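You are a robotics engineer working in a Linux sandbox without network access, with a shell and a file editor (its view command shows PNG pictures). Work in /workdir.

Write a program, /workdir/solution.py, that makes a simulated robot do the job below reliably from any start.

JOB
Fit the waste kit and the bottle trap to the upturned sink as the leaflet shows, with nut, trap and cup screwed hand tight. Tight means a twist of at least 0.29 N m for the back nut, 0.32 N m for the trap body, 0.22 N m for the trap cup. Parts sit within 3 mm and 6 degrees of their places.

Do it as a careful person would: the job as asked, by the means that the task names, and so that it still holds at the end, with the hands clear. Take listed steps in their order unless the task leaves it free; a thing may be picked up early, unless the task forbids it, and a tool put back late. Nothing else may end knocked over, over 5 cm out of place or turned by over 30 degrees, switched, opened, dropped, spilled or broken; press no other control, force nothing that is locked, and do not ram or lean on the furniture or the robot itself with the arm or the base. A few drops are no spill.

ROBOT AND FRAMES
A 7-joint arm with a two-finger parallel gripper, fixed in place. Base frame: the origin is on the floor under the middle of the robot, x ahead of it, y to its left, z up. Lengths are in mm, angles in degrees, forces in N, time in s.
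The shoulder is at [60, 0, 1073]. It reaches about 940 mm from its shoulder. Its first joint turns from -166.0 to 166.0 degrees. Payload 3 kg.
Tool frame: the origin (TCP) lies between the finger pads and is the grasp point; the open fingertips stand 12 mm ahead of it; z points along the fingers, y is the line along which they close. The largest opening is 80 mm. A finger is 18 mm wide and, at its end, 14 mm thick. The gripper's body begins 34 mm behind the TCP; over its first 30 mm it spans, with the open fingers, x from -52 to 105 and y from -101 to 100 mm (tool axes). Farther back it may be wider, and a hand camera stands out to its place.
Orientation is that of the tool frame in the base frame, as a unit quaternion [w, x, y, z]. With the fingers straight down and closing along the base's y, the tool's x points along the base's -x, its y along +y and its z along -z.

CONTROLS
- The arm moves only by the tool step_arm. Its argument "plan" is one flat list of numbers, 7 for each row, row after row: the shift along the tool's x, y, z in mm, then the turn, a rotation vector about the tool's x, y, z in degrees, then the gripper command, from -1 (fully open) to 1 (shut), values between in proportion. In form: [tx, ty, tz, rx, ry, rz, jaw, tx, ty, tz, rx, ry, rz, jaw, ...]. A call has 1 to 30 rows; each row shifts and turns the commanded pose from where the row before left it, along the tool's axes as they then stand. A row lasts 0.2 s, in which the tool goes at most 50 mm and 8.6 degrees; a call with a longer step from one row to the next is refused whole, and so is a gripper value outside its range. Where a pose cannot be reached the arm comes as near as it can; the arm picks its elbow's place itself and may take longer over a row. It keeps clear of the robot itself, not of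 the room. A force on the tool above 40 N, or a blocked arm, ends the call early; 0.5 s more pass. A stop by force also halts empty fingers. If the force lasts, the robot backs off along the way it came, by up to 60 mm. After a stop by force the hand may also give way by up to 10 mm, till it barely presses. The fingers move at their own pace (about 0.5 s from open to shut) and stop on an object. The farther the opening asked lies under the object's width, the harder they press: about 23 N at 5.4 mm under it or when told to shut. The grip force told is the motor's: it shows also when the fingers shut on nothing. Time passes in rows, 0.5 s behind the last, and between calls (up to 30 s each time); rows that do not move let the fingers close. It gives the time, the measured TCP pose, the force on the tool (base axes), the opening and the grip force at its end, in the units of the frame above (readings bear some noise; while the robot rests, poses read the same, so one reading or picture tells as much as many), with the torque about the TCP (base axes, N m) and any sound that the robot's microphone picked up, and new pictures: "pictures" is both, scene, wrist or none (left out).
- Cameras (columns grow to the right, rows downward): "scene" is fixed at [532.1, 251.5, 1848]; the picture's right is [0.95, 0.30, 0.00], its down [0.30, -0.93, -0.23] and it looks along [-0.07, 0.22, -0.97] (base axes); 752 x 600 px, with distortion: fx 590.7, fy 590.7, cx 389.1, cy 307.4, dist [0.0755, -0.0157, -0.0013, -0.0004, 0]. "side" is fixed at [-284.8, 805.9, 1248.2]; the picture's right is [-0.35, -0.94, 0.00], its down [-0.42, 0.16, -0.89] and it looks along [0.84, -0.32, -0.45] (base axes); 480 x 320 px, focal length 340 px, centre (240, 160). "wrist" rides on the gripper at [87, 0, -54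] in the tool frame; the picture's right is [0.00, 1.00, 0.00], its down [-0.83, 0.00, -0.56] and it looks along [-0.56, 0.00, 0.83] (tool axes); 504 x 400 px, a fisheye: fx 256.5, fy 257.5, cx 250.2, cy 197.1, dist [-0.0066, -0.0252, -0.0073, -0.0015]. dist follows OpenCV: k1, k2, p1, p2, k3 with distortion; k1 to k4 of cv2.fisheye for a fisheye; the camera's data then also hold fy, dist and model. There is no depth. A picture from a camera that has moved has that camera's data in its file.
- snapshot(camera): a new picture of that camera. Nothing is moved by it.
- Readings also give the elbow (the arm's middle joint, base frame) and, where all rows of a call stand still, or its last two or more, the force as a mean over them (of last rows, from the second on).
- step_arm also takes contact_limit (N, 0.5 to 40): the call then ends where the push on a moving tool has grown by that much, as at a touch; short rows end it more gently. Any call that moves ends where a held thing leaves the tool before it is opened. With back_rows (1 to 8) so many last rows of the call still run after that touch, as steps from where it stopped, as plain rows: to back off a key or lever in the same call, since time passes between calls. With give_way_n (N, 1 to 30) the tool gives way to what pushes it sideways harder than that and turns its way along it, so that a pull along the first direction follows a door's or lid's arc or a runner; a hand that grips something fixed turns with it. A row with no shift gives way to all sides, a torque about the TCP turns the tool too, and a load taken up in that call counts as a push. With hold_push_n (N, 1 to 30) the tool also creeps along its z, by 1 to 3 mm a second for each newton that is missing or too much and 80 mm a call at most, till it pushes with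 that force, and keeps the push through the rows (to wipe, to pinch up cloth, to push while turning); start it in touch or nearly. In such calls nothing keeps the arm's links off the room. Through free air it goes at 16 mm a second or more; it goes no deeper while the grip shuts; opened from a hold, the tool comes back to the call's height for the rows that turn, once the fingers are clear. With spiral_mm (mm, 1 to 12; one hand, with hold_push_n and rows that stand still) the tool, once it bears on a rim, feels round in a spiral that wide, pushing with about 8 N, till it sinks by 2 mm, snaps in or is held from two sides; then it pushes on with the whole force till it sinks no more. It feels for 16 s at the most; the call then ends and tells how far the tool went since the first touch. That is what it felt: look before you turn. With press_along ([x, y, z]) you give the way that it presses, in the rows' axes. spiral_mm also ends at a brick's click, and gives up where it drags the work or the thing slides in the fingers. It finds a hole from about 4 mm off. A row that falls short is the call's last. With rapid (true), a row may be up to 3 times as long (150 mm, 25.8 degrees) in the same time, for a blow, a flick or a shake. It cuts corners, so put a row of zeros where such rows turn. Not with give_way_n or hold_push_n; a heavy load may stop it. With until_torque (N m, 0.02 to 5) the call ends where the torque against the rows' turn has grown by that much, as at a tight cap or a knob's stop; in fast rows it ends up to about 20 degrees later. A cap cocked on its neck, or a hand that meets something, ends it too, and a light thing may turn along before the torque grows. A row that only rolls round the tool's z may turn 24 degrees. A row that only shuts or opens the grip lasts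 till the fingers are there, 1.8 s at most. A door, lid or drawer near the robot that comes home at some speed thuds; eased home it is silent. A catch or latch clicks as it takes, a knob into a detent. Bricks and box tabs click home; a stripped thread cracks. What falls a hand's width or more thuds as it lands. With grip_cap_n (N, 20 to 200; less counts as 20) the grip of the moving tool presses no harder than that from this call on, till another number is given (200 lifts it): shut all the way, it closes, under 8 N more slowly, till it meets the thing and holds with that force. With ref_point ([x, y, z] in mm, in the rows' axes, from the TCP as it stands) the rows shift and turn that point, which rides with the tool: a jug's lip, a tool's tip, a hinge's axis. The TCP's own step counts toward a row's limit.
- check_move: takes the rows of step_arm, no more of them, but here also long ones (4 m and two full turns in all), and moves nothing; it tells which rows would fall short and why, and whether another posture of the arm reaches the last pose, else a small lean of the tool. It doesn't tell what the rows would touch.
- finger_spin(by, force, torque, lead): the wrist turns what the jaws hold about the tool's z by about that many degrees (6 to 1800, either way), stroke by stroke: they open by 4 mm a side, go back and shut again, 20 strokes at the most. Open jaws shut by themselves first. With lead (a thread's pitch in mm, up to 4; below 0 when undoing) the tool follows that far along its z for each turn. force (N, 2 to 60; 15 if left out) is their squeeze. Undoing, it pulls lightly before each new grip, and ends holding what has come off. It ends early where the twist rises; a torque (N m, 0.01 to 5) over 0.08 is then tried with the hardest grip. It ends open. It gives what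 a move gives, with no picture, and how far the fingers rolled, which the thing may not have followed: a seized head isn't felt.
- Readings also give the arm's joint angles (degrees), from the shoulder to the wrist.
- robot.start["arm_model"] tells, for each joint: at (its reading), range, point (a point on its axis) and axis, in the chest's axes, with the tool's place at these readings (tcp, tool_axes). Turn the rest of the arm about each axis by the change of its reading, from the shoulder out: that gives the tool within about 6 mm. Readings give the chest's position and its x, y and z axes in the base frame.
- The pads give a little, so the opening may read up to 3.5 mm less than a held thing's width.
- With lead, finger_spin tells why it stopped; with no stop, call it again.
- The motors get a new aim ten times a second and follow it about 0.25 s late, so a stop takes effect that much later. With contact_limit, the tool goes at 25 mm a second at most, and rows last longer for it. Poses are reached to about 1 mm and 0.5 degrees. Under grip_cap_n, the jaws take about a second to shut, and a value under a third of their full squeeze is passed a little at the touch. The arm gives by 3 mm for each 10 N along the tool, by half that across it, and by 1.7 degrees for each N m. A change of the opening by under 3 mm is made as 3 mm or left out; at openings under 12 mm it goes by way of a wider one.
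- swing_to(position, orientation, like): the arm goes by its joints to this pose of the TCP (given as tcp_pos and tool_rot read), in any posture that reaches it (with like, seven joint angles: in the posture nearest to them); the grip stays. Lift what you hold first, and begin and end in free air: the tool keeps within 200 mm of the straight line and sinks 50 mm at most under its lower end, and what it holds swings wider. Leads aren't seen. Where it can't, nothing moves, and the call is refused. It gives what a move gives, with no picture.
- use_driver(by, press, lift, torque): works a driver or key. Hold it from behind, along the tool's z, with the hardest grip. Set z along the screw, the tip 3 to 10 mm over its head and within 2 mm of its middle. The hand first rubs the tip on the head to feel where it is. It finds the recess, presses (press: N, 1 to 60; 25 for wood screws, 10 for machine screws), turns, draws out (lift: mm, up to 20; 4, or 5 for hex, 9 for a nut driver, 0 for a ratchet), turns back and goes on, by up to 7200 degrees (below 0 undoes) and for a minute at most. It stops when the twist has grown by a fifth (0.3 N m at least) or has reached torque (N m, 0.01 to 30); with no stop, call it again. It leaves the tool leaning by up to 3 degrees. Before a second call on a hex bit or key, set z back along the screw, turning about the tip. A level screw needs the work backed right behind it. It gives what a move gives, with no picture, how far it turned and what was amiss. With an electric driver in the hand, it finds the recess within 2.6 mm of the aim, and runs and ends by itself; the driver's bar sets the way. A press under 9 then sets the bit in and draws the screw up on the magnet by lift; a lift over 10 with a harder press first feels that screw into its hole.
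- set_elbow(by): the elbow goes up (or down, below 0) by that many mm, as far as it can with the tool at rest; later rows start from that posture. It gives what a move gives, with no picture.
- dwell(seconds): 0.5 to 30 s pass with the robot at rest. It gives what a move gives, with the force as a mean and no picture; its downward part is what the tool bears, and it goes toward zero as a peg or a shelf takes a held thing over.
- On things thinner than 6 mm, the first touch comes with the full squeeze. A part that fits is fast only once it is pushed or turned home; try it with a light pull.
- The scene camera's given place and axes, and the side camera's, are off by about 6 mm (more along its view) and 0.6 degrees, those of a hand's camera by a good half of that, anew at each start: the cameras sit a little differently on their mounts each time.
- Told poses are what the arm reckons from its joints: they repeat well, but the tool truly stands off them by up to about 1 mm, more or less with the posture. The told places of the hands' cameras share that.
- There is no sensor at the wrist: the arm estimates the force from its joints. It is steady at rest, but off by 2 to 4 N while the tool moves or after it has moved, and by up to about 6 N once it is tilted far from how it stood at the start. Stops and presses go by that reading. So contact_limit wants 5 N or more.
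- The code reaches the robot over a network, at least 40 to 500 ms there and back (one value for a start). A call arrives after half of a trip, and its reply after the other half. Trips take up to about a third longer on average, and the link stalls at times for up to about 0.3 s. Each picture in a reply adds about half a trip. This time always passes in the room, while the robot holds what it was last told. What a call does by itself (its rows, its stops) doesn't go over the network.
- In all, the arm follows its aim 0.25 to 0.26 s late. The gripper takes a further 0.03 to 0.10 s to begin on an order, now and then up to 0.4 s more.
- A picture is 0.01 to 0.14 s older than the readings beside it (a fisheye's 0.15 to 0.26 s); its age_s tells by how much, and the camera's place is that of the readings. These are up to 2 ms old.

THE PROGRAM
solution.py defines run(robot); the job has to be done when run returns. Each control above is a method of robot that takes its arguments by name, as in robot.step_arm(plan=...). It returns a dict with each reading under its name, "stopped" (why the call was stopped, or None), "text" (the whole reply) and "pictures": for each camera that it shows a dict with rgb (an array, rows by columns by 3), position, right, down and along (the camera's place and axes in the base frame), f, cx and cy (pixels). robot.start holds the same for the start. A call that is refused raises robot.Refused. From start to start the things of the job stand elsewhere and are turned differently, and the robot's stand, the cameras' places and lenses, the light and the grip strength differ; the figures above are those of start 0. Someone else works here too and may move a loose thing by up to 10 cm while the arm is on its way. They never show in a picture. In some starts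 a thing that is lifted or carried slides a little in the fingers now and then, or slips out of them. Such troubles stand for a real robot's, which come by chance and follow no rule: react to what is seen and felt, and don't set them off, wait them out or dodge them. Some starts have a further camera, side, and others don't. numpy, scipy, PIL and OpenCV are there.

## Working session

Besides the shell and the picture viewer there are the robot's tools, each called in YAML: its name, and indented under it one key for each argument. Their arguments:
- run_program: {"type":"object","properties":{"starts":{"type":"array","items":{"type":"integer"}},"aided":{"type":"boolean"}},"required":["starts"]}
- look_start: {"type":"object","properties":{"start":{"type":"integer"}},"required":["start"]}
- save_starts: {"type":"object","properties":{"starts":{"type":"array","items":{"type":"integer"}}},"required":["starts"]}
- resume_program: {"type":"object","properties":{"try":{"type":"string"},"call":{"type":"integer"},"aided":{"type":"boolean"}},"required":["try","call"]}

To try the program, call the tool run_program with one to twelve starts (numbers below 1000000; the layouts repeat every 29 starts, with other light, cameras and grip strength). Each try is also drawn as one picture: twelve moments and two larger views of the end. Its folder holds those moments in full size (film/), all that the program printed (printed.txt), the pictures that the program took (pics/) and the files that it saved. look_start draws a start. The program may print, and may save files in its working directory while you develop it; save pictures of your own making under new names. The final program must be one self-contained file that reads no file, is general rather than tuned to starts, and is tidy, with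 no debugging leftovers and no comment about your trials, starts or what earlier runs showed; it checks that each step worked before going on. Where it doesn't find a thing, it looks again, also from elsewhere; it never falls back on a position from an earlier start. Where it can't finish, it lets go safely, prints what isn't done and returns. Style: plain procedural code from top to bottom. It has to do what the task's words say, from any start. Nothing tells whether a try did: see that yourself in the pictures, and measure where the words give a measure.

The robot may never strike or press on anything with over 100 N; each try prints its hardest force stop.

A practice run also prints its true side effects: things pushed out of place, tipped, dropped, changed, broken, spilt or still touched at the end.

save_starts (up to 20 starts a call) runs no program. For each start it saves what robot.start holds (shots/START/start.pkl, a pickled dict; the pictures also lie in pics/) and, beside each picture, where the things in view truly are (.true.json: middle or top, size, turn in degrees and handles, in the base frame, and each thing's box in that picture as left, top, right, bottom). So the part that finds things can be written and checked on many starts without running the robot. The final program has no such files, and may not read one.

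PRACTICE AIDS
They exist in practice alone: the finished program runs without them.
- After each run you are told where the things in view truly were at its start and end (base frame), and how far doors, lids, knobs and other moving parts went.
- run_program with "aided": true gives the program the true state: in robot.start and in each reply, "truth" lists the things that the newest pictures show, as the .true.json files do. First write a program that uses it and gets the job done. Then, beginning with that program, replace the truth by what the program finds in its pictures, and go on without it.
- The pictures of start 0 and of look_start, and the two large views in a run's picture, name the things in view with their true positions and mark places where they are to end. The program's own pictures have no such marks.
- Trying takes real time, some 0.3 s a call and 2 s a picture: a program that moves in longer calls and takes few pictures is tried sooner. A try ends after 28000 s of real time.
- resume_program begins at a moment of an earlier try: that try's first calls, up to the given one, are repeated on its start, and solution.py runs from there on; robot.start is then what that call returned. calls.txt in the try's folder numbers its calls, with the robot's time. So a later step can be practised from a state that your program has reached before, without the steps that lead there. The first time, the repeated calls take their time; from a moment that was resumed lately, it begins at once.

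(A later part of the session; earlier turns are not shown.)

```bash
cd /workdir && cat src/p5.py dev/hooks.py tmp/x1.py dev/q.py sub.py; ls
```

```text
# ---------------------------------------------------------------- choosing a grasp

WIDTH = dict(zip(PARTS, (6.6, 60.4, 6.4, 61, 52.6, 32.2, 3.8, 61.3)))  # the opening with the part in the grip
# A grip: the end of the part that faces the hand, the TCP's offset from the axis, and how far down the fingers go.
GRIPS = {name: [(EYE, radius, -5), (EYE, -radius, -5)] for name, radius in zip(RINGS, (27.3, 27.3, 29))}
GRIPS.update({COLLAR: [(EYE, 0, -6)], NUT: [(EYE, 0, -5)], TUBE: [(EYE, 0, 24)],
              BODY: [(EYE, 0, 33.5), (DOWN, 0, 25)], CUP: [(EYE, 0, -4), (DOWN, 0, 2)]})


def gape(name):
    """The opening with which the fingers pass a part."""
    return WIDTH[name] + (16 if name in RINGS else 12)


def grasps(name):
    """The tool poses, in the part's frame, in which the hand touches it with its pads alone, and a cost for each."""
    G, cost = [], []
    for end, side, floor in GRIPS[name]:
        for tilt in np.arange(-30, 31, 7.5) if side else np.arange(-90, 91, 7.5):
            c, s = np.cos(np.radians(tilt)), np.sin(np.radians(tilt))
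            height = floor + 12 * c + 9 * abs(s)
            g = shift(height * s / c if side else 6 * s * abs(s), side, height) @ turn('y', tilt) @ DOWN
            G += [end @ turn('z', a) @ g for a in range(0, 360, 15)]
            cost += [abs(tilt) / 45] * 24
    G, cost = np.concatenate([G, G @ shift(z=-3)]), np.concatenate([cost, np.add(cost, 2.5)])  # also with the very tips
    if name not in RINGS:
        barrel, *branches = pieces(name, EYE)
        for opening, things, least in ((gape(name), [barrel], 0.5), (WIDTH[name], branches, 2.5), (gape(name), branches, 2.5)):
            balls = hand_balls(opening)
            cost[(gaps(apply(G, balls[:, :3]), things) - balls[:, 3]).min(1) < least] = np.inf
    return G[cost < np.inf], cost[cost < np.inf]


def effort(name, poses, G, least=3):
    """For each pose of the part and each grasp: the cost of taking or leaving it so, infinite without the least room."""
    tools = (shift(z=2) @ poses[:, None] @ G).reshape(-1, 4, 4)
    cost = np.where(tools[:, 2, 2] < 0.1, lean(tools) / 60, np.inf)
    for back in (0, 20, 50):
        ok = cost < np.inf
        if ok.any():
            T = tools[ok] @ shift(z=-back)
            Q, margin = postures(T)
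            room = clearance(T, Q, gape(name), solids(name), tips=3)
            cost[ok] += np.where((margin > 2) & (room > least), np.maximum(0, 12 - room) / 3 + np.maximum(0, 15 - margin) / 12, np.inf)
    return cost.reshape(len(poses), len(G))


def stack_top(name):
    """How high the tail and the fitted parts stand over the sink's top, before this part goes on."""
    return max([67] + [SEAT[other] + half_height(other) for other in PARTS[:PARTS.index(name)]])


def half_height(name):
    return hull(name)[:, 2].max()


def hover_costs(name, G):
    """The poses of a part just over the stack, and for each with each grasp the cost of holding it there."""
    headings = [0] if name in KEYED else range(0, 360, 30)
    poses = np.array([S['sink'] @ shift(z=stack_top(name) + half_height(name) + 20) @ turn('z', a) for a in headings])
    Q, margin = postures((poses[:, None] @ G).reshape(-1, 4, 4))
    cost = np.where(margin > 3, np.maximum(0, 30 - margin) / 15 + np.abs(Q[:, 6] + 60) / 150, np.inf)
    return poses, cost.reshape(len(poses), len(G))


def fitting_costs(name, G):
    """For each grasp: the cost of fitting the part with it, infinite if it does not serve for that."""
    tilt, askew = np.degrees(np.arccos(np.clip(-G[:, 2, 2], -1, 1))), np.degrees(np.arcsin(np.minimum(np.abs(G[:, 0, 1]), 1)))
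    ok = tilt < (1 if name in (BODY, TUBE) else 16)
    if name in KEYED:
        ok &= askew < 31 if name == COLLAR else askew > 89
    cost = np.full(len(G), np.inf)
    cost[ok] = hover_costs(name, G[ok])[1].min(0) + tilt[ok] / 8 + (askew[ok] / 30 if name == COLLAR else 0)
    return cost


def free_poses(name):
    """Poses in which a part can be put down on the roomiest spots of the board."""
    things = solids(name)[2:]
    spots = apply(S['board'], np.mgrid[-400:401:20, -120:121:20, :1].reshape(3, -1).T)
    merit = np.minimum(gaps(spots, things), 110) - np.maximum(0, np.abs(norm((spots - S['points'][0])[:, :2], axis=1) - 600) - 130)
    poses = []
    for _ in range(7):
        spot = spots[merit.argmax()]
        merit[norm(spots - spot, axis=1) < 75] = -np.inf
        poses += list(frame(S['board'][:3, :3], spot) @ rests(name, 30))
    P = apply(np.array(poses), hull(name))
    low, outside = P[..., 2] < BOARD + 8, (np.abs(apply(inv(S['board']), P)[..., :2]) > (436, 156)).any(-1)
    return np.array(poses)[(gaps(P, things).min(1) > 10) & ~(low & outside).any(1)]


def plan(name, aside=False, least=3):
    """Chooses a grasp for a part that is to be fitted, or only to be put aside. Gives None if there is none.

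    Else it gives the part's pose, the grasp, and where to put the part down again (None if it can be fitted at once).
    """
    G, cost = grasps(name)
    T = S['at'][name]
    frames = np.array([T] if name in (BODY, CUP) else [T, T @ DOWN])
    take = effort(name, frames, G, least)
    frames, take, fitting = frames[take.argmin(0)], take.min(0) + cost, fitting_costs(name, G)
    i = (take + fitting).argmin()
    direct = np.inf if aside else take[i] + fitting[i]
    if direct < 14:
        return frames[i], G[i], None
    poses, first = free_poses(name), np.argsort(take)[:80]
    if len(poses):
        price = np.where((np.abs(G[:, 2, 2]) < 0.01) & (G[:, 2, 3] > 0), 25, fitting)  # a level grasp at the top can stand it up
        onward = (effort(name, poses, G[price < np.inf]) + price[price < np.inf]).min(1)
        edge = np.maximum(0, -60 - (inv(S['board']) @ poses)[:, 1, 3])  # the table ends beside the board's near side
        onward += edge / 40 + norm(poses[:, :3, 3] - T[:3, 3], axis=1) / 300
        total = take[first] + effort(name, poses, G[first]) + onward[:, None]
        p, k = np.unravel_index(total.argmin(), total.shape)
        if total[p, k] + 4 < direct:
            return frames[first[k]], G[first[k]], poses[p]
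    return (frames[i], G[i], None) if direct < np.inf else None


# ================= dev hooks =================
import pickle as _pk, time as _tm, traceback as _tb, copy as _cp
np.set_printoptions(suppress=True, linewidth=220, precision=1)
_L = {'n': 0, 'truth': {}, 'depth': 0, 'calls': 0}
def _log(*a):
    with open('log.txt', 'a') as f: print(f"{S['reply']['t'] if 'reply' in S else 0:6.0f} c{_L['calls']:<4d}" + ' ' * _L['depth'], *a, file=f)
def _ps(T):
    return 'None' if T is None else f"{T[:3, 3].round(1)} h{heading(T):.1f} l{np.degrees(np.arccos(np.clip(T[2, 2], -1, 1))):.1f}"
def _tr(n):
    t = _L['truth'].get(n)
    return f"TRUE {t['centre']} y{t['yaw']} t{t['tilt']}" if t else ''
def _er(n, T):
    t = _L['truth'].get(n)
    if not t or T is None: return ''
    c = apply(T, np.array([{COLLAR: 17.4, BODY: 15.3}.get(n, 0), 0, 0]))
    return f"err {(c - t['centre']).round(1)} y{t['yaw']} t{t['tilt']}"
_note = note
def note(r):
    _L['calls'] += 1
    for t in r.get('truth') or []: _L['truth'][t['name']] = t
    out = _note(r)
    if r.get('stopped') and 'as much as was asked' not in r['stopped'] and 'torque asked' not in r['stopped']: _log('  STOP', r['stopped'][:70], S['tool'][:3, 3], 'F', r['wrist_force'])
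    snd = [l for l in r.get('text', '').split('\n') if 'sound' in l or 'heard' in l]
    if snd: _log('  SOUND', snd)
    return out
_look = look
def look(name='wrist'):
    v = _look(name); _L['n'] += 1
    d = {k: x for k, x in v.items() if k not in ('img', 'log', 'rgb')}
    d['png'] = cv2.imencode('.png', v['rgb'])[1]
    d['truth'] = S['reply'].get('truth')
    d['S'] = {k: x for k, x in S.items() if k not in ('robot', 'reply', 'scene')}
    d['joints'] = S['reply']['joint angles']
    _pk.dump(d, open(f"v{_L['n']:03d}.pkl", 'wb'))
    return v
def _wrap(fn, after):
    f = globals()[fn]
    def w(*a, **k):
        _L['depth'] += 1
        try: r = f(*a, **k)
        except Exception as e:
            _L['depth'] -= 1; _log(f'!! {fn} {a[0] if a and isinstance(a[0], str) else ""}: {type(e).__name__} {e}'[:200], 'q', _L.get('q'), 'w', S['opening'], f"v{_L['n']}"); raise
        _L['depth'] -= 1
        if after:
            m = after(r, *a, **k)
            if m is not None: _log(fn, m, f"v{_L['n']}")
        return r
    globals()[fn] = w
_best = best
def best(fits):
    r = _best(fits); _L['q'] = round(float(r[0]), 2); return r
_judge = judge
def judge(*a, **k):
    r = _judge(*a, **k); _L['q'] = round(float(r[0]), 2); return r
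_fit = fit
def fit(*a, **k):
    r = _fit(*a, **k); _L['share'] = round(float(r[0]), 2); return r
def _desc(r, name, **k):
    if r is None: return f'{name} NO GRASP {k}'
    T, g, P = r; W = T @ g; Q, m = postures(W[None])
    s = f"{name} tilt{np.degrees(np.arccos(np.clip(-g[2, 2], -1, 1))):.0f} lean{lean(W):.0f} m{m[0]:.0f} room{clearance(W[None], Q, gape(name), solids(name))[0]:.1f} z{g[2, 3]:.0f}"
    if P is not None: s += f" -> {(inv(S['board']) @ P)[:2, 3].round()} {'up' if P[2, 2] > .9 else 'LYING' if abs(P[2, 2]) < .9 else 'DOWN'} lean{lean(P @ g):.0f}"
    return s
_wrap('calibrate', lambda r, *a: f"{r} {_ps(S['sink'])} {S['off']['wrist']}")
_wrap('locate', lambda r, n: f"{n} q{_L['q']} {_ps(S['at'].get(n))} {_er(n, S['at'].get(n))}")
_wrap('plan', _desc)
_wrap('check_grip', lambda r: f"s{r[1]:.2f} w{S['opening']} {_ps(S['grip'])} {_er(S['held'], load())}")
_wrap('take', None)
_wrap('put_down', lambda r, g: f"{_ps(S['tool'])}")
_wrap('find_stack', lambda r, *a: f"s{_L['share']} {_ps(S['sink'])} {_tr('upturned sink')}")
_wrap('creep', lambda r, g, *a: f"left {r:.1f} " + (f"part {_ps(on_sink(load()))}" if S['held'] else ''))
_wrap('spin', lambda r, *a: f"{a} {r} {[l for l in S['reply']['text'].split(chr(10)) if 'roll' in l]} {on_sink(S['tool'])[:3, 3]} w{S['opening']} j{np.round(S['reply']['joint angles'])}")
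_wrap('inspect', lambda r, n: f"{n} q{_L['q']} {_ps(r)} {_tr(n)}")
_wrap('recover', lambda r: '')
_wrap('mend', lambda r, n, T: n)
_wrap('travel', None)
_wrap('come_down', lambda r, *a: f"{a} left {r:.1f} {_ps(on_sink(S['tool']))}")
_wrap('press', lambda r, *a, **k: f"{a} {k} part {_ps(on_sink(load()))} F{S['reply']['wrist_force']} w{S['opening']} {[l for l in S['reply']['text'].split(chr(10)) if 'touch' in l or 'spiral' in l]}")
_wrap('rise', lambda r, n: f"{on_sink(S['tool'])[:3, 3]}")
_wrap('let_go', lambda r: f"{on_sink(S['tool'])[:3, 3]} F{S['reply']['wrist_force']}")
_wrap('install', lambda r, n: f'=== {n} DONE cpu {_tm.process_time():.0f}')
_run = run
def run(robot):
    try: _run(robot)
    except Exception:
        _log(_tb.format_exc()); print(_tb.format_exc()[-600:])
    _log('END', list(S['fitted']))

_line_up = line_up
_cnt = {}
def line_up(name):
    hover = _line_up(name)
    _cnt[name] = _cnt.get(name, 0) + 1
    rng = np.random.default_rng(int(abs(S['sink'][0, 3] * 1000)))
    if _cnt[name] == 1 and name in RINGS:
        a, r = rng.uniform(0, 6.28), rng.uniform(2.3, 4.5)
        d = shift(r * np.cos(a), r * np.sin(a))
        _log('INJECT', name, on_sink(d @ S['sink'])[:2, 3])
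        return d @ hover
    if _cnt[name] == 1 and name in KEYED and rng.uniform() < 0.6:
        a = 9 if name == COLLAR else rng.choice([5, -12])
        _log('INJECT', name, 'turn', a)
        return S['sink'] @ turn('z', a) @ inv(S['sink']) @ hover
    return hover
_install = install
def install(name):
    _install(name)
    if name in THREAD:
        T = S['fitted'][name]
        come_down(name, grip_height(name, T), heading(S['sink']) + 90, 80)
        jaws(0); out = []
        t0 = step([np.zeros(6)] * 2)['torque'][2]; h0 = heading(S['tool'])
        for k in range(7):
            r = step([[0, 0, 0, 0, 0, 1.0], np.zeros(6), np.zeros(6)], pictures='wrist'); v = look()
            out.append(f"{wrap(heading(S['tool']) - h0):.1f}:{r['torque'][2] - t0:.2f}:{_L['truth'][name]['yaw']:.0f}")
        _log('TWIST', name, t0, *out)
        jaws(80); rise(name)
    if name == TUBE:
        come_down(name, grip_height(name, S['fitted'][name]), heading(S['sink']) + 90, 50)
        jaws(0); out = []; f0 = step([np.zeros(6)] * 2)['wrist_force'][2]
        for k in range(4):
            r = step([[0, 0, -1.0, 0, 0, 0], np.zeros(6), np.zeros(6)]); v = look()
            out.append(f"{S['tool'][2, 3]:.1f}:{r['wrist_force'][2] - f0:.1f}:{_L['truth'][name]['centre'][2]:.0f}")
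        _log('PULL', *out)
        press(24); jaws(50); rise(name)
import sys,pickle,glob,json,time,os
sys.path.insert(0,'/workdir')
from tools_m import montage
for f in ('p1','p2','p3','p4','p5','p6'):
    exec(compile(open(f'/workdir/src/{f}.py').read(),f,'exec'))
np.set_printoptions(suppress=True, linewidth=200, precision=2)
def lv(run,n,state=True):
    d=pickle.load(open(glob.glob(f'/workdir/runs/{run}*/v{n:03d}.pkl')[0],'rb'))
    d['rgb']=cv2.imdecode(d.pop('png'),1)
    v=view_of(d,d['hand'])
    if state:
        S.clear(); S.update(d['S']); S['reply']={'joint angles':d['joints']}
    v['truth']={t['name']:t for t in d.get('truth') or []}
    return v
def draw(im,v,shape,T,col,sc=1,gap=2,others=()):
    P,D=outline(shape,apply(inv(T),camera(v)[:3,3]),gap); W=apply(T,P); W=W[unhidden(v,W,others)]
    if len(W)==0: return
    for x,y in (project(v,W)+.5)*sc-.5: 
        if 0<=x<im.shape[1]-1 and 0<=y<im.shape[0]-1: im[int(round(y)),int(round(x))]=col
def pic(v,sc=1,txt=None):
    im=cv2.resize(v['rgb'][:,:,::-1].copy(),None,fx=sc,fy=sc,interpolation=cv2.INTER_CUBIC)
    if txt: cv2.putText(im,str(txt),(5,18),0,0.55,(0,255,255),2)
    return im
def ps(T): return 'None' if T is None else f"{T[:3, 3].round(1)} h{heading(T):.1f} l{np.degrees(np.arccos(np.clip(T[2, 2], -1, 1))):.1f}"
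def err(n,T,t):
    return (apply(T,np.array([{COLLAR:17.4,BODY:15.3}.get(n,0),0,0]))-t['centre']).round(1)
def sub(p,pairs):
    s=open(p).read()
    for a,b in pairs:
        assert s.count(a)==1,(p,a,s.count(a))
        s=s.replace(a,b)
    open(p,'w').write(s)
dev
mk.sh
pics
runs
shots
solution.py
src
start0
sub.py
tmp
tools_m.py
```

```bash
cd /workdir && ls runs | tail -12; d=$(ls -d runs/027* | head -1); ls $d | head -20; head -5 $d/calls.txt; for d in runs/027*; do echo $d; grep -n "STOP\|!! check_grip\|!! mend\|!! take" $d/log.txt | head -8 | cut -c1-200; done
```

```text
024_start116
025_start115
025_start116
025_start120
025_start121
026_start120
027_start122
027_start123
027_start125
027_start126
027_start127
027_start128
calls.txt
film
film.png
log.txt
pics
printed.txt
solution.py
v001.pkl
v002.pkl
v003.pkl
v004.pkl
v005.pkl
v006.pkl
v007.pkl
v008.pkl
v009.pkl
v010.pkl
v011.pkl
v012.pkl
v013.pkl
1 7.3 s step_arm
2 8.7 s step_arm
3 9.6 s step_arm
4 17.5 s step_arm
5 18.4 s step_arm
runs/027_start122
32:   262 c109   !! take overflow collar: RuntimeError the overflow collar is no longer where it was q 0.85 w 72.2 v32
38:   297 c122    !! check_grip : RuntimeError the overflow collar is not in the fingers q 0.4 w 46.5 v36
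39:   297 c122   !! mend overflow collar: RuntimeError the overflow collar is not in the fingers q 0.4 w 46.5 v36
40:   306 c124       STOP stopped in row 30: the force on the tool passed its limit at 42 N (the [208.2 611.  900.3] F [-1.1, -2.9, -5.5]
43:   311 c126       STOP stopped in row 9: the force on the tool passed its limit at 59 N (the  [202.3 610.2 898.5] F [-1.6, 0.3, -10.5]
46:   316 c128       STOP stopped in row 9: the force on the tool passed its limit at 82 N (the  [200.9 608.8 899.1] F [0.3, -0.4, -6.3]
49:   321 c130       STOP stopped in row 9: the force on the tool passed its limit at 49 N (the  [201.7 609.2 897.1] F [0.0, 1.3, -10.4]
52:   326 c132       STOP stopped in row 9: the force on the tool passed its limit at 58 N (the  [203.1 609.9 896.8] F [-1.9, -0.7, -9.9]
runs/027_start123
55:   407 c169    !! check_grip : RuntimeError the overflow collar is not in the fingers q 0.43 w 46.4 v43
56:   407 c169   !! mend overflow collar: RuntimeError the overflow collar is not in the fingers q 0.43 w 46.4 v43
57:   416 c171       STOP stopped in row 30: the force on the tool passed its limit at 49 N (the [172.  725.1 905.8] F [1.0, -3.6, -8.5]
60:   421 c173       STOP stopped in row 9: the force on the tool passed its limit at 57 N (the  [172.3 721.3 906. ] F [1.0, -1.8, -6.5]
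63:   426 c175       STOP stopped in row 9: the force on the tool passed its limit at 63 N (the  [171.4 722.6 906.1] F [0.3, -0.4, -9.0]
66:   431 c177       STOP stopped in row 9: the force on the tool passed its limit at 58 N (the  [170.8 721.  905.8] F [0.6, -1.3, -9.7]
69:   436 c179       STOP stopped in row 9: the force on the tool passed its limit at 60 N (the  [170.2 721.5 905.7] F [-0.8, -2.1, -6.7]
72:   440 c181       STOP stopped in row 9: the force on the tool passed its limit at 55 N (the  [170.7 720.7 905.4] F [-0.2, -1.5, -8.2]
runs/027_start125
107:   954 c296       STOP it has come off its thread and is still held [ 494.5  577.9 1008.8] F [-0.1, -1.6, -3.2]
158:  1375 c450       STOP stopped in row 5: the force on the tool passed its limit at 44 N (the  [638.2 312.7 834.2] F [-2.4, -1.8, 2.6]
160:  1375 c450   !! take cup seal: RuntimeError stopped in row 5: the force on the tool passed its limit at 44 N (the readings are from after the stop); the commanded pose is now the measured one q 0
176:  1804 c590   !! take cup seal: RuntimeError something is in the way to the cup seal q 0.52 w 31.4 v166
184:  1867 c614   !! take cup seal: RuntimeError something is in the way to the cup seal q 0.64 w 31.4 v174
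192:  1932 c638   !! take cup seal: RuntimeError something is in the way to the cup seal q 0.6 w 31.4 v182
200:  1995 c661   !! take cup seal: RuntimeError something is in the way to the cup seal q 0.63 w 31.8 v190
runs/027_start126
55:   394 c173    !! check_grip : RuntimeError the overflow collar is not in the fingers q 0.44 w 46.5 v45
56:   394 c173   !! mend overflow collar: RuntimeError the overflow collar is not in the fingers q 0.44 w 46.5 v45
57:   405 c177       STOP stopped in row 4: the force on the tool passed its limit at 60 N (the  [ 35.  690.4 905.5] F [1.5, -0.8, -8.5]
60:   410 c179       STOP stopped in row 9: the force on the tool passed its limit at 58 N (the  [ 38.1 688.7 905.2] F [0.1, -0.7, -7.1]
63:   414 c181       STOP stopped in row 9: the force on the tool passed its limit at 66 N (the  [ 37.7 688.3 905.1] F [-0.5, 1.1, -8.9]
66:   419 c183       STOP stopped in row 9: the force on the tool passed its limit at 48 N (the  [ 37.8 687.8 905.3] F [0.0, 0.0, -9.0]
69:   423 c185       STOP stopped in row 9: the force on the tool passed its limit at 48 N (the  [ 37.7 687.3 905. ] F [0.3, 1.0, -7.7]
72:   428 c187       STOP stopped in row 9: the force on the tool passed its limit at 49 N (the  [ 37.6 687.8 905.2] F [0.1, 1.5, -9.9]
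runs/027_start127
runs/027_start128
48:   346 c159      STOP stopped in row 10: it sank and bears again, or is held from two sides; [387.5 404.5 885.8] F [-0.4, -0.5, -0.2]
56:   383 c177      STOP stopped in row 4: the held thing left the tool; the commanded pose is  [388.1 402.4 913.7] F [-3.7, -2.8, 3.7]
57:   383 c177   !! mend overflow collar: RuntimeError stopped in row 4: the held thing left the tool; the commanded pose is now the measured one q 0.54 w 41.0 v45
58:   390 c179       STOP stopped in row 17: the held thing left the tool; the commanded pose is [315.  624.7 944.2] F [-1.4, -0.6, 1.8]
```

View /workdir/start0/pics/000_scene.png

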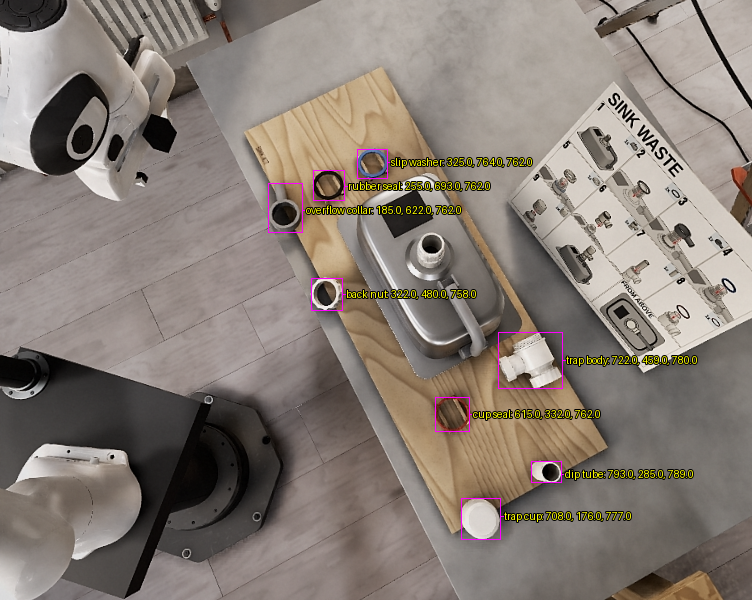

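```bash
cd /workdir && sed -n 135,178p runs/027_start125/log.txt | cut -c1-230; echo; tail -25 runs/027_start127/log.txt | cut -c1-230; echo; sed -n 40,60p runs/027_start128/log.txt | cut -c1-230
```

```text
  1259 c383   creep left 0.0  v96
  1259 c383  come_down ('trap body', np.float64(140.0), np.float64(46.857430804118806), 80) left 0.0 [ -0.    0.2 139.7] h-89.8 l179.9 v96
  1277 c399  TWIST trap body 0.13 0.0:0.55:-41 -1.1:0.51:-42 -2.3:0.44:-42 -3.2:0.44:-42 -4.5:0.27:-42 -5.6:0.25:-42 -6.7:0.23:-42
  1279 c401  rise [ -0.4   0.6 154.5] v103
  1279 c401   plan dip tube tilt0 lean0 m45 room34.2 z36 v103
  1292 c406    creep left 0.0  v104
  1298 c412    check_grip s0.76 w32.2 [ 0.5  0.1 35.9] h-149.9 l179.5 err [-0.5  1.  -0.2] y4.0 t0 v105
  1306 c414   check_grip s0.93 w32.2 [ 1.   0.2 36.4] h-149.9 l179.7 err [-1.4  0.1 -0.1] y125.0 t0 v106
  1306 c414   find_stack s0.65 [495.7 578.2 852.1] h-43.3 l0.0 TRUE [499.0, 575.0, 835.0] y-43.0 t0 v106
  1308 c416   check_grip s0.88 w32.2 [ 1.   0.  36.2] h-149.9 l179.6 err [-0.7  0.5  0.4] y126.0 t0 v107
  1315 c419   creep left 5.9 part [ -0.    0.  136.4] h120.0 l0.3 v107
  1318 c420   press (24,) {} part [  0.    0.6 121.3] h120.1 l0.6 F[-6.8, -6.9, 23.3] w32.2 [] v107
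  1320 c421   let_go [ -0.7   0.8 157.7] F[-1.7, -0.7, -0.5] v107
  1320 c422   rise [ -0.9   0.8 157.6] v107
  1337 c430    find_stack s0.74 [495.5 578.2 852.1] h-43.1 l0.0 TRUE [499.0, 575.0, 835.0] y-43.0 t0 v110
  1337 c430   inspect dip tube q0.6 [  0.6   0.1 122.6] h-0.0 l0.6 TRUE [497.0, 578.0, 975.0] y125.0 t0 v110
  1337 c430  install === dip tube DONE cpu 97 v110
  1348 c434   creep left 0.0  v110
  1348 c434  come_down ('dip tube', np.float64(158.5), np.float64(46.89837364091184), 50) left 0.0 [ -0.2   0.5 158.3] h-90.2 l179.8 v110
  1359 c444  PULL 1011.2:0.9:975 1012.2:-0.6:976 1013.6:-0.8:978 1014.5:-1.1:979
  1362 c445  press (24,) {} part [ -0.5   0.3 121.7] h59.7 l0.7 F[-4.9, -8.3, 22.9] w31.8 [] v114
  1364 c447  rise [ -0.7   0.2 156.4] v114
  1364 c447   plan cup seal tilt0 lean0 m55 room4.6 z7 v114
  1375 c450       STOP stopped in row 5: the force on the tool passed its limit at 44 N (the  [638.2 312.7 834.2] F [-2.4, -1.8, 2.6]
  1375 c450    !! travel : RuntimeError stopped in row 5: the force on the tool passed its limit at 44 N (the readings are from after the stop); the commanded pose is now the measured one q 0.6 w 32.2 v114
  1375 c450   !! take cup seal: RuntimeError stopped in row 5: the force on the tool passed its limit at 44 N (the readings are from after the stop); the commanded pose is now the measured one q 0.6 w 32.2 v114
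  1376 c451   recover  v114
  1396 c458    find_stack s0.61 [495.7 578.2 852.1] h-43.1 l0.0 TRUE [499.0, 575.0, 835.0] y-43.0 t0 v117
  1396 c458   inspect cup seal q0.0 None TRUE [616.0, 332.0, 762.0] y-45.0 t0 v117
  1478 c488   locate cup seal q0.12 None  v129
  1582 c527   locate trap cup q0.49 [511.8 857.9 782.5] h-127.6 l92.3 err [-235.2  671.9    9.5] y-126.0 t17 v145
  1585 c528   recover  v145
  1600 c534    find_stack s0.2 [495.7 578.2 852.1] h-43.1 l0.0 TRUE [568.0, 599.0, 835.0] y-51.0 t0 v148
  1646 c551    calibrate False [565.5 602.6 852. ] h124.0 l0.0 [ 0.   0.4  4.2  0.   0.  -0.1] v153
  1718 c567    calibrate True [565.3 602.5 852. ] h-54.8 l0.0 [ 1.1  0.5  4.6  0.1 -0.2  0.3] v158
  1758 c573    find_stack s0.59 [565.8 602.7 852.1] h-51.6 l0.0 TRUE [568.0, 599.0, 835.0] y-51.0 t0 v161
  1758 c573   inspect cup seal q0.02 None TRUE [616.0, 333.0, 762.0] y-45.0 t0 v161
  1772 c578   locate cup seal q0.71 [614.9 333.5 762.1] h-43.1 l0.0 err [-1.1  0.5  0.1] y-45.0 t0 v163
  1785 c583   locate trap cup q0.52 [516.2 860.7 778.7] h-148.7 l103.3 err [-230.8  674.7    5.7] y-126.0 t17 v165
  1785 c583   plan cup seal tilt0 lean0 m54 room1.5 z7 v165
  1804 c590    creep left 12.2  v166
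  1804 c590   !! take cup seal: RuntimeError something is in the way to the cup seal q 0.52 w 31.4 v166
  1806 c591   recover  v166
  1823 c598    find_stack s0.64 [561.9 606.6 852.1] h-51.5 l0.0 TRUE [565.0, 603.0, 835.0] y-51.0 t0 v169

  1001 c361    rise [ -0.5  -0.3 155.9] v89
  1001 c361   mend trap body v89
  1019 c370    find_stack s0.78 [389.3 544.3 851.9] h-46.8 l0.0 TRUE [391.0, 542.0, 835.0] y-47.0 t0 v92
  1019 c370   inspect trap body q0.65 [-0.2  0.  94.9] h9.3 l0.2 TRUE [401.0, 534.0, 947.0] y-37.0 t0 v92
  1031 c374     creep left 0.0  v92
  1031 c374    come_down ('trap body', np.float64(140.40658433493888), np.float64(52.51602996530593), 80) left 0.0 [ -0.    0.5 140.3] h-80.8 l179.7 v92
  1036 c375    spin ('trap body', np.float64(9.299047082704114), 0.63) False ['fingers rolled: 9.0'] [ -0.    0.5 140.4] w67.8 j[ 40.  21.  21. 104.  -9.  57.  21.] v92
  1037 c376    rise [ -0.2   0.2 155.5] v92
  1037 c376   mend trap body v92
  1055 c385    find_stack s0.76 [389.1 544.2 851.9] h-46.8 l0.0 TRUE [391.0, 542.0, 835.0] y-47.0 t0 v95
  1055 c385   inspect trap body q0.66 [-0.2  0.  94.6] h9.4 l0.2 TRUE [401.0, 534.0, 947.0] y-37.0 t0 v95
  1070 c392     creep left 0.0  v95
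  1070 c392    come_down ('trap body', np.float64(140.10211366008946), np.float64(52.55705329308762), 80) left 0.0 [  0.5  -0.2 140.6] h-80.5 l179.6 v95
  1076 c393    spin ('trap body', np.float64(9.37402273812513), 0.63) False ['fingers rolled: 9.0'] [  0.1  -0.2 140.8] w68.0 j[ 40.  20.  21. 104.  -9.  57.  21.] v95
  1077 c394    rise [ -0.   -0.2 155.6] v95
  1077 c394   mend trap body v95
  1095 c403    find_stack s0.77 [389.4 544.1 851.9] h-46.8 l0.0 TRUE [391.0, 541.0, 835.0] y-47.0 t0 v98
  1095 c403   inspect trap body q0.67 [-0.1  0.  94.9] h9.5 l0.3 TRUE [401.0, 534.0, 947.0] y-37.0 t0 v98
  1110 c410     creep left 0.0  v98
  1110 c410    come_down ('trap body', np.float64(140.37079037179558), np.float64(52.63769130041675), 80) left 0.0 [ -0.1  -0.7 141. ] h-80.6 l179.7 v98
  1115 c411    spin ('trap body', np.float64(9.461868807725658), 0.63) False ['fingers rolled: 10.0'] [  0.   -0.7 140.9] w67.8 j[ 40.  20.  21. 104.  -9.  56.  21.] v98
  1116 c412    rise [  0.   -0.7 155. ] v98
  1116 c412   mend trap body v98
  1116 c412  !! install trap body: RuntimeError the trap body could not be fitted q 0.67 w 67.8 v98
  1118 c413  END ['rubber seal', 'overflow collar', 'slip washer', 'back nut']

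   299 c135   plan overflow collar tilt0 lean0 m36 room3.8 z6 v38
   315 c142    creep left 0.0  v39
   321 c148    check_grip s0.62 w60.5 [0.2 0.1 6.1] h-0.0 l179.6 err [ 1.7  0.9 -0.7] y-157.0 t0 v40
   329 c150   check_grip s0.66 w60.5 [-0.6  0.   6.2] h-0.1 l179.6 err [-1.6  2.1 -1. ] y-45.0 t1 v41
   329 c150   find_stack s0.71 [388.2 404.2 851.8] h-44.9 l0.0 TRUE [391.0, 401.0, 835.0] y-45.0 t0 v41
   332 c152   check_grip s0.71 w60.5 [-0.5  0.1  6.3] h-0.2 l179.4 err [-1.8  2.  -1.4] y-45.0 t0 v42
   332 c152   INJECT overflow collar turn 9
   339 c158   creep left 24.0 part [-0.7  0.1 55. ] h8.7 l0.1 v42
   346 c159      STOP stopped in row 10: it sank and bears again, or is held from two sides; [387.5 404.5 885.8] F [-0.4, -0.5, -0.2]
   346 c159   press (9,) {'spiral_mm': 3} part [-1.2 -0.3 27.7] h8.0 l0.8 F[-0.4, -0.5, -0.2] w60.5 ['the tool went since the first touch: [-0.6, -0.4, -3.2]'] v42
   347 c160   let_go [-0.7 -0.3 34. ] F[0.0, -0.9, 0.7] v42
   348 c161   rise [-0.9  0.2 97.1] v42
   365 c169    find_stack s0.79 [388.7 403.4 851.8] h-44.8 l0.0 TRUE [391.0, 401.0, 835.0] y-45.0 t0 v45
   365 c169   inspect overflow collar q0.54 [ 0.2  0.1 29.1] h8.4 l5.6 TRUE [403.0, 393.0, 883.0] y-37.0 t5 v45
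   380 c175     creep left 0.0  v45
   380 c175    come_down ('overflow collar', 37, np.float64(-36.48502463772462), 80) left 0.0 [ 0.3 -0.6 37.3] h8.2 l179.6 v45
   383 c177      STOP stopped in row 4: the held thing left the tool; the commanded pose is  [388.1 402.4 913.7] F [-3.7, -2.8, 3.7]
   383 c177   !! mend overflow collar: RuntimeError stopped in row 4: the held thing left the tool; the commanded pose is now the measured one q 0.54 w 41.0 v45
   390 c179       STOP stopped in row 17: the held thing left the tool; the commanded pose is [315.  624.7 944.2] F [-1.4, -0.6, 1.8]
   390 c179    !! travel : RuntimeError stopped in row 17: the held thing left the tool; the commanded pose is now the measured one q 0.54 w 0.0 v45
   390 c179   !! recover : RuntimeError stopped in row 17: the held thing left the tool; the commanded pose is now the measured one q 0.54 w 0.0 v45
```

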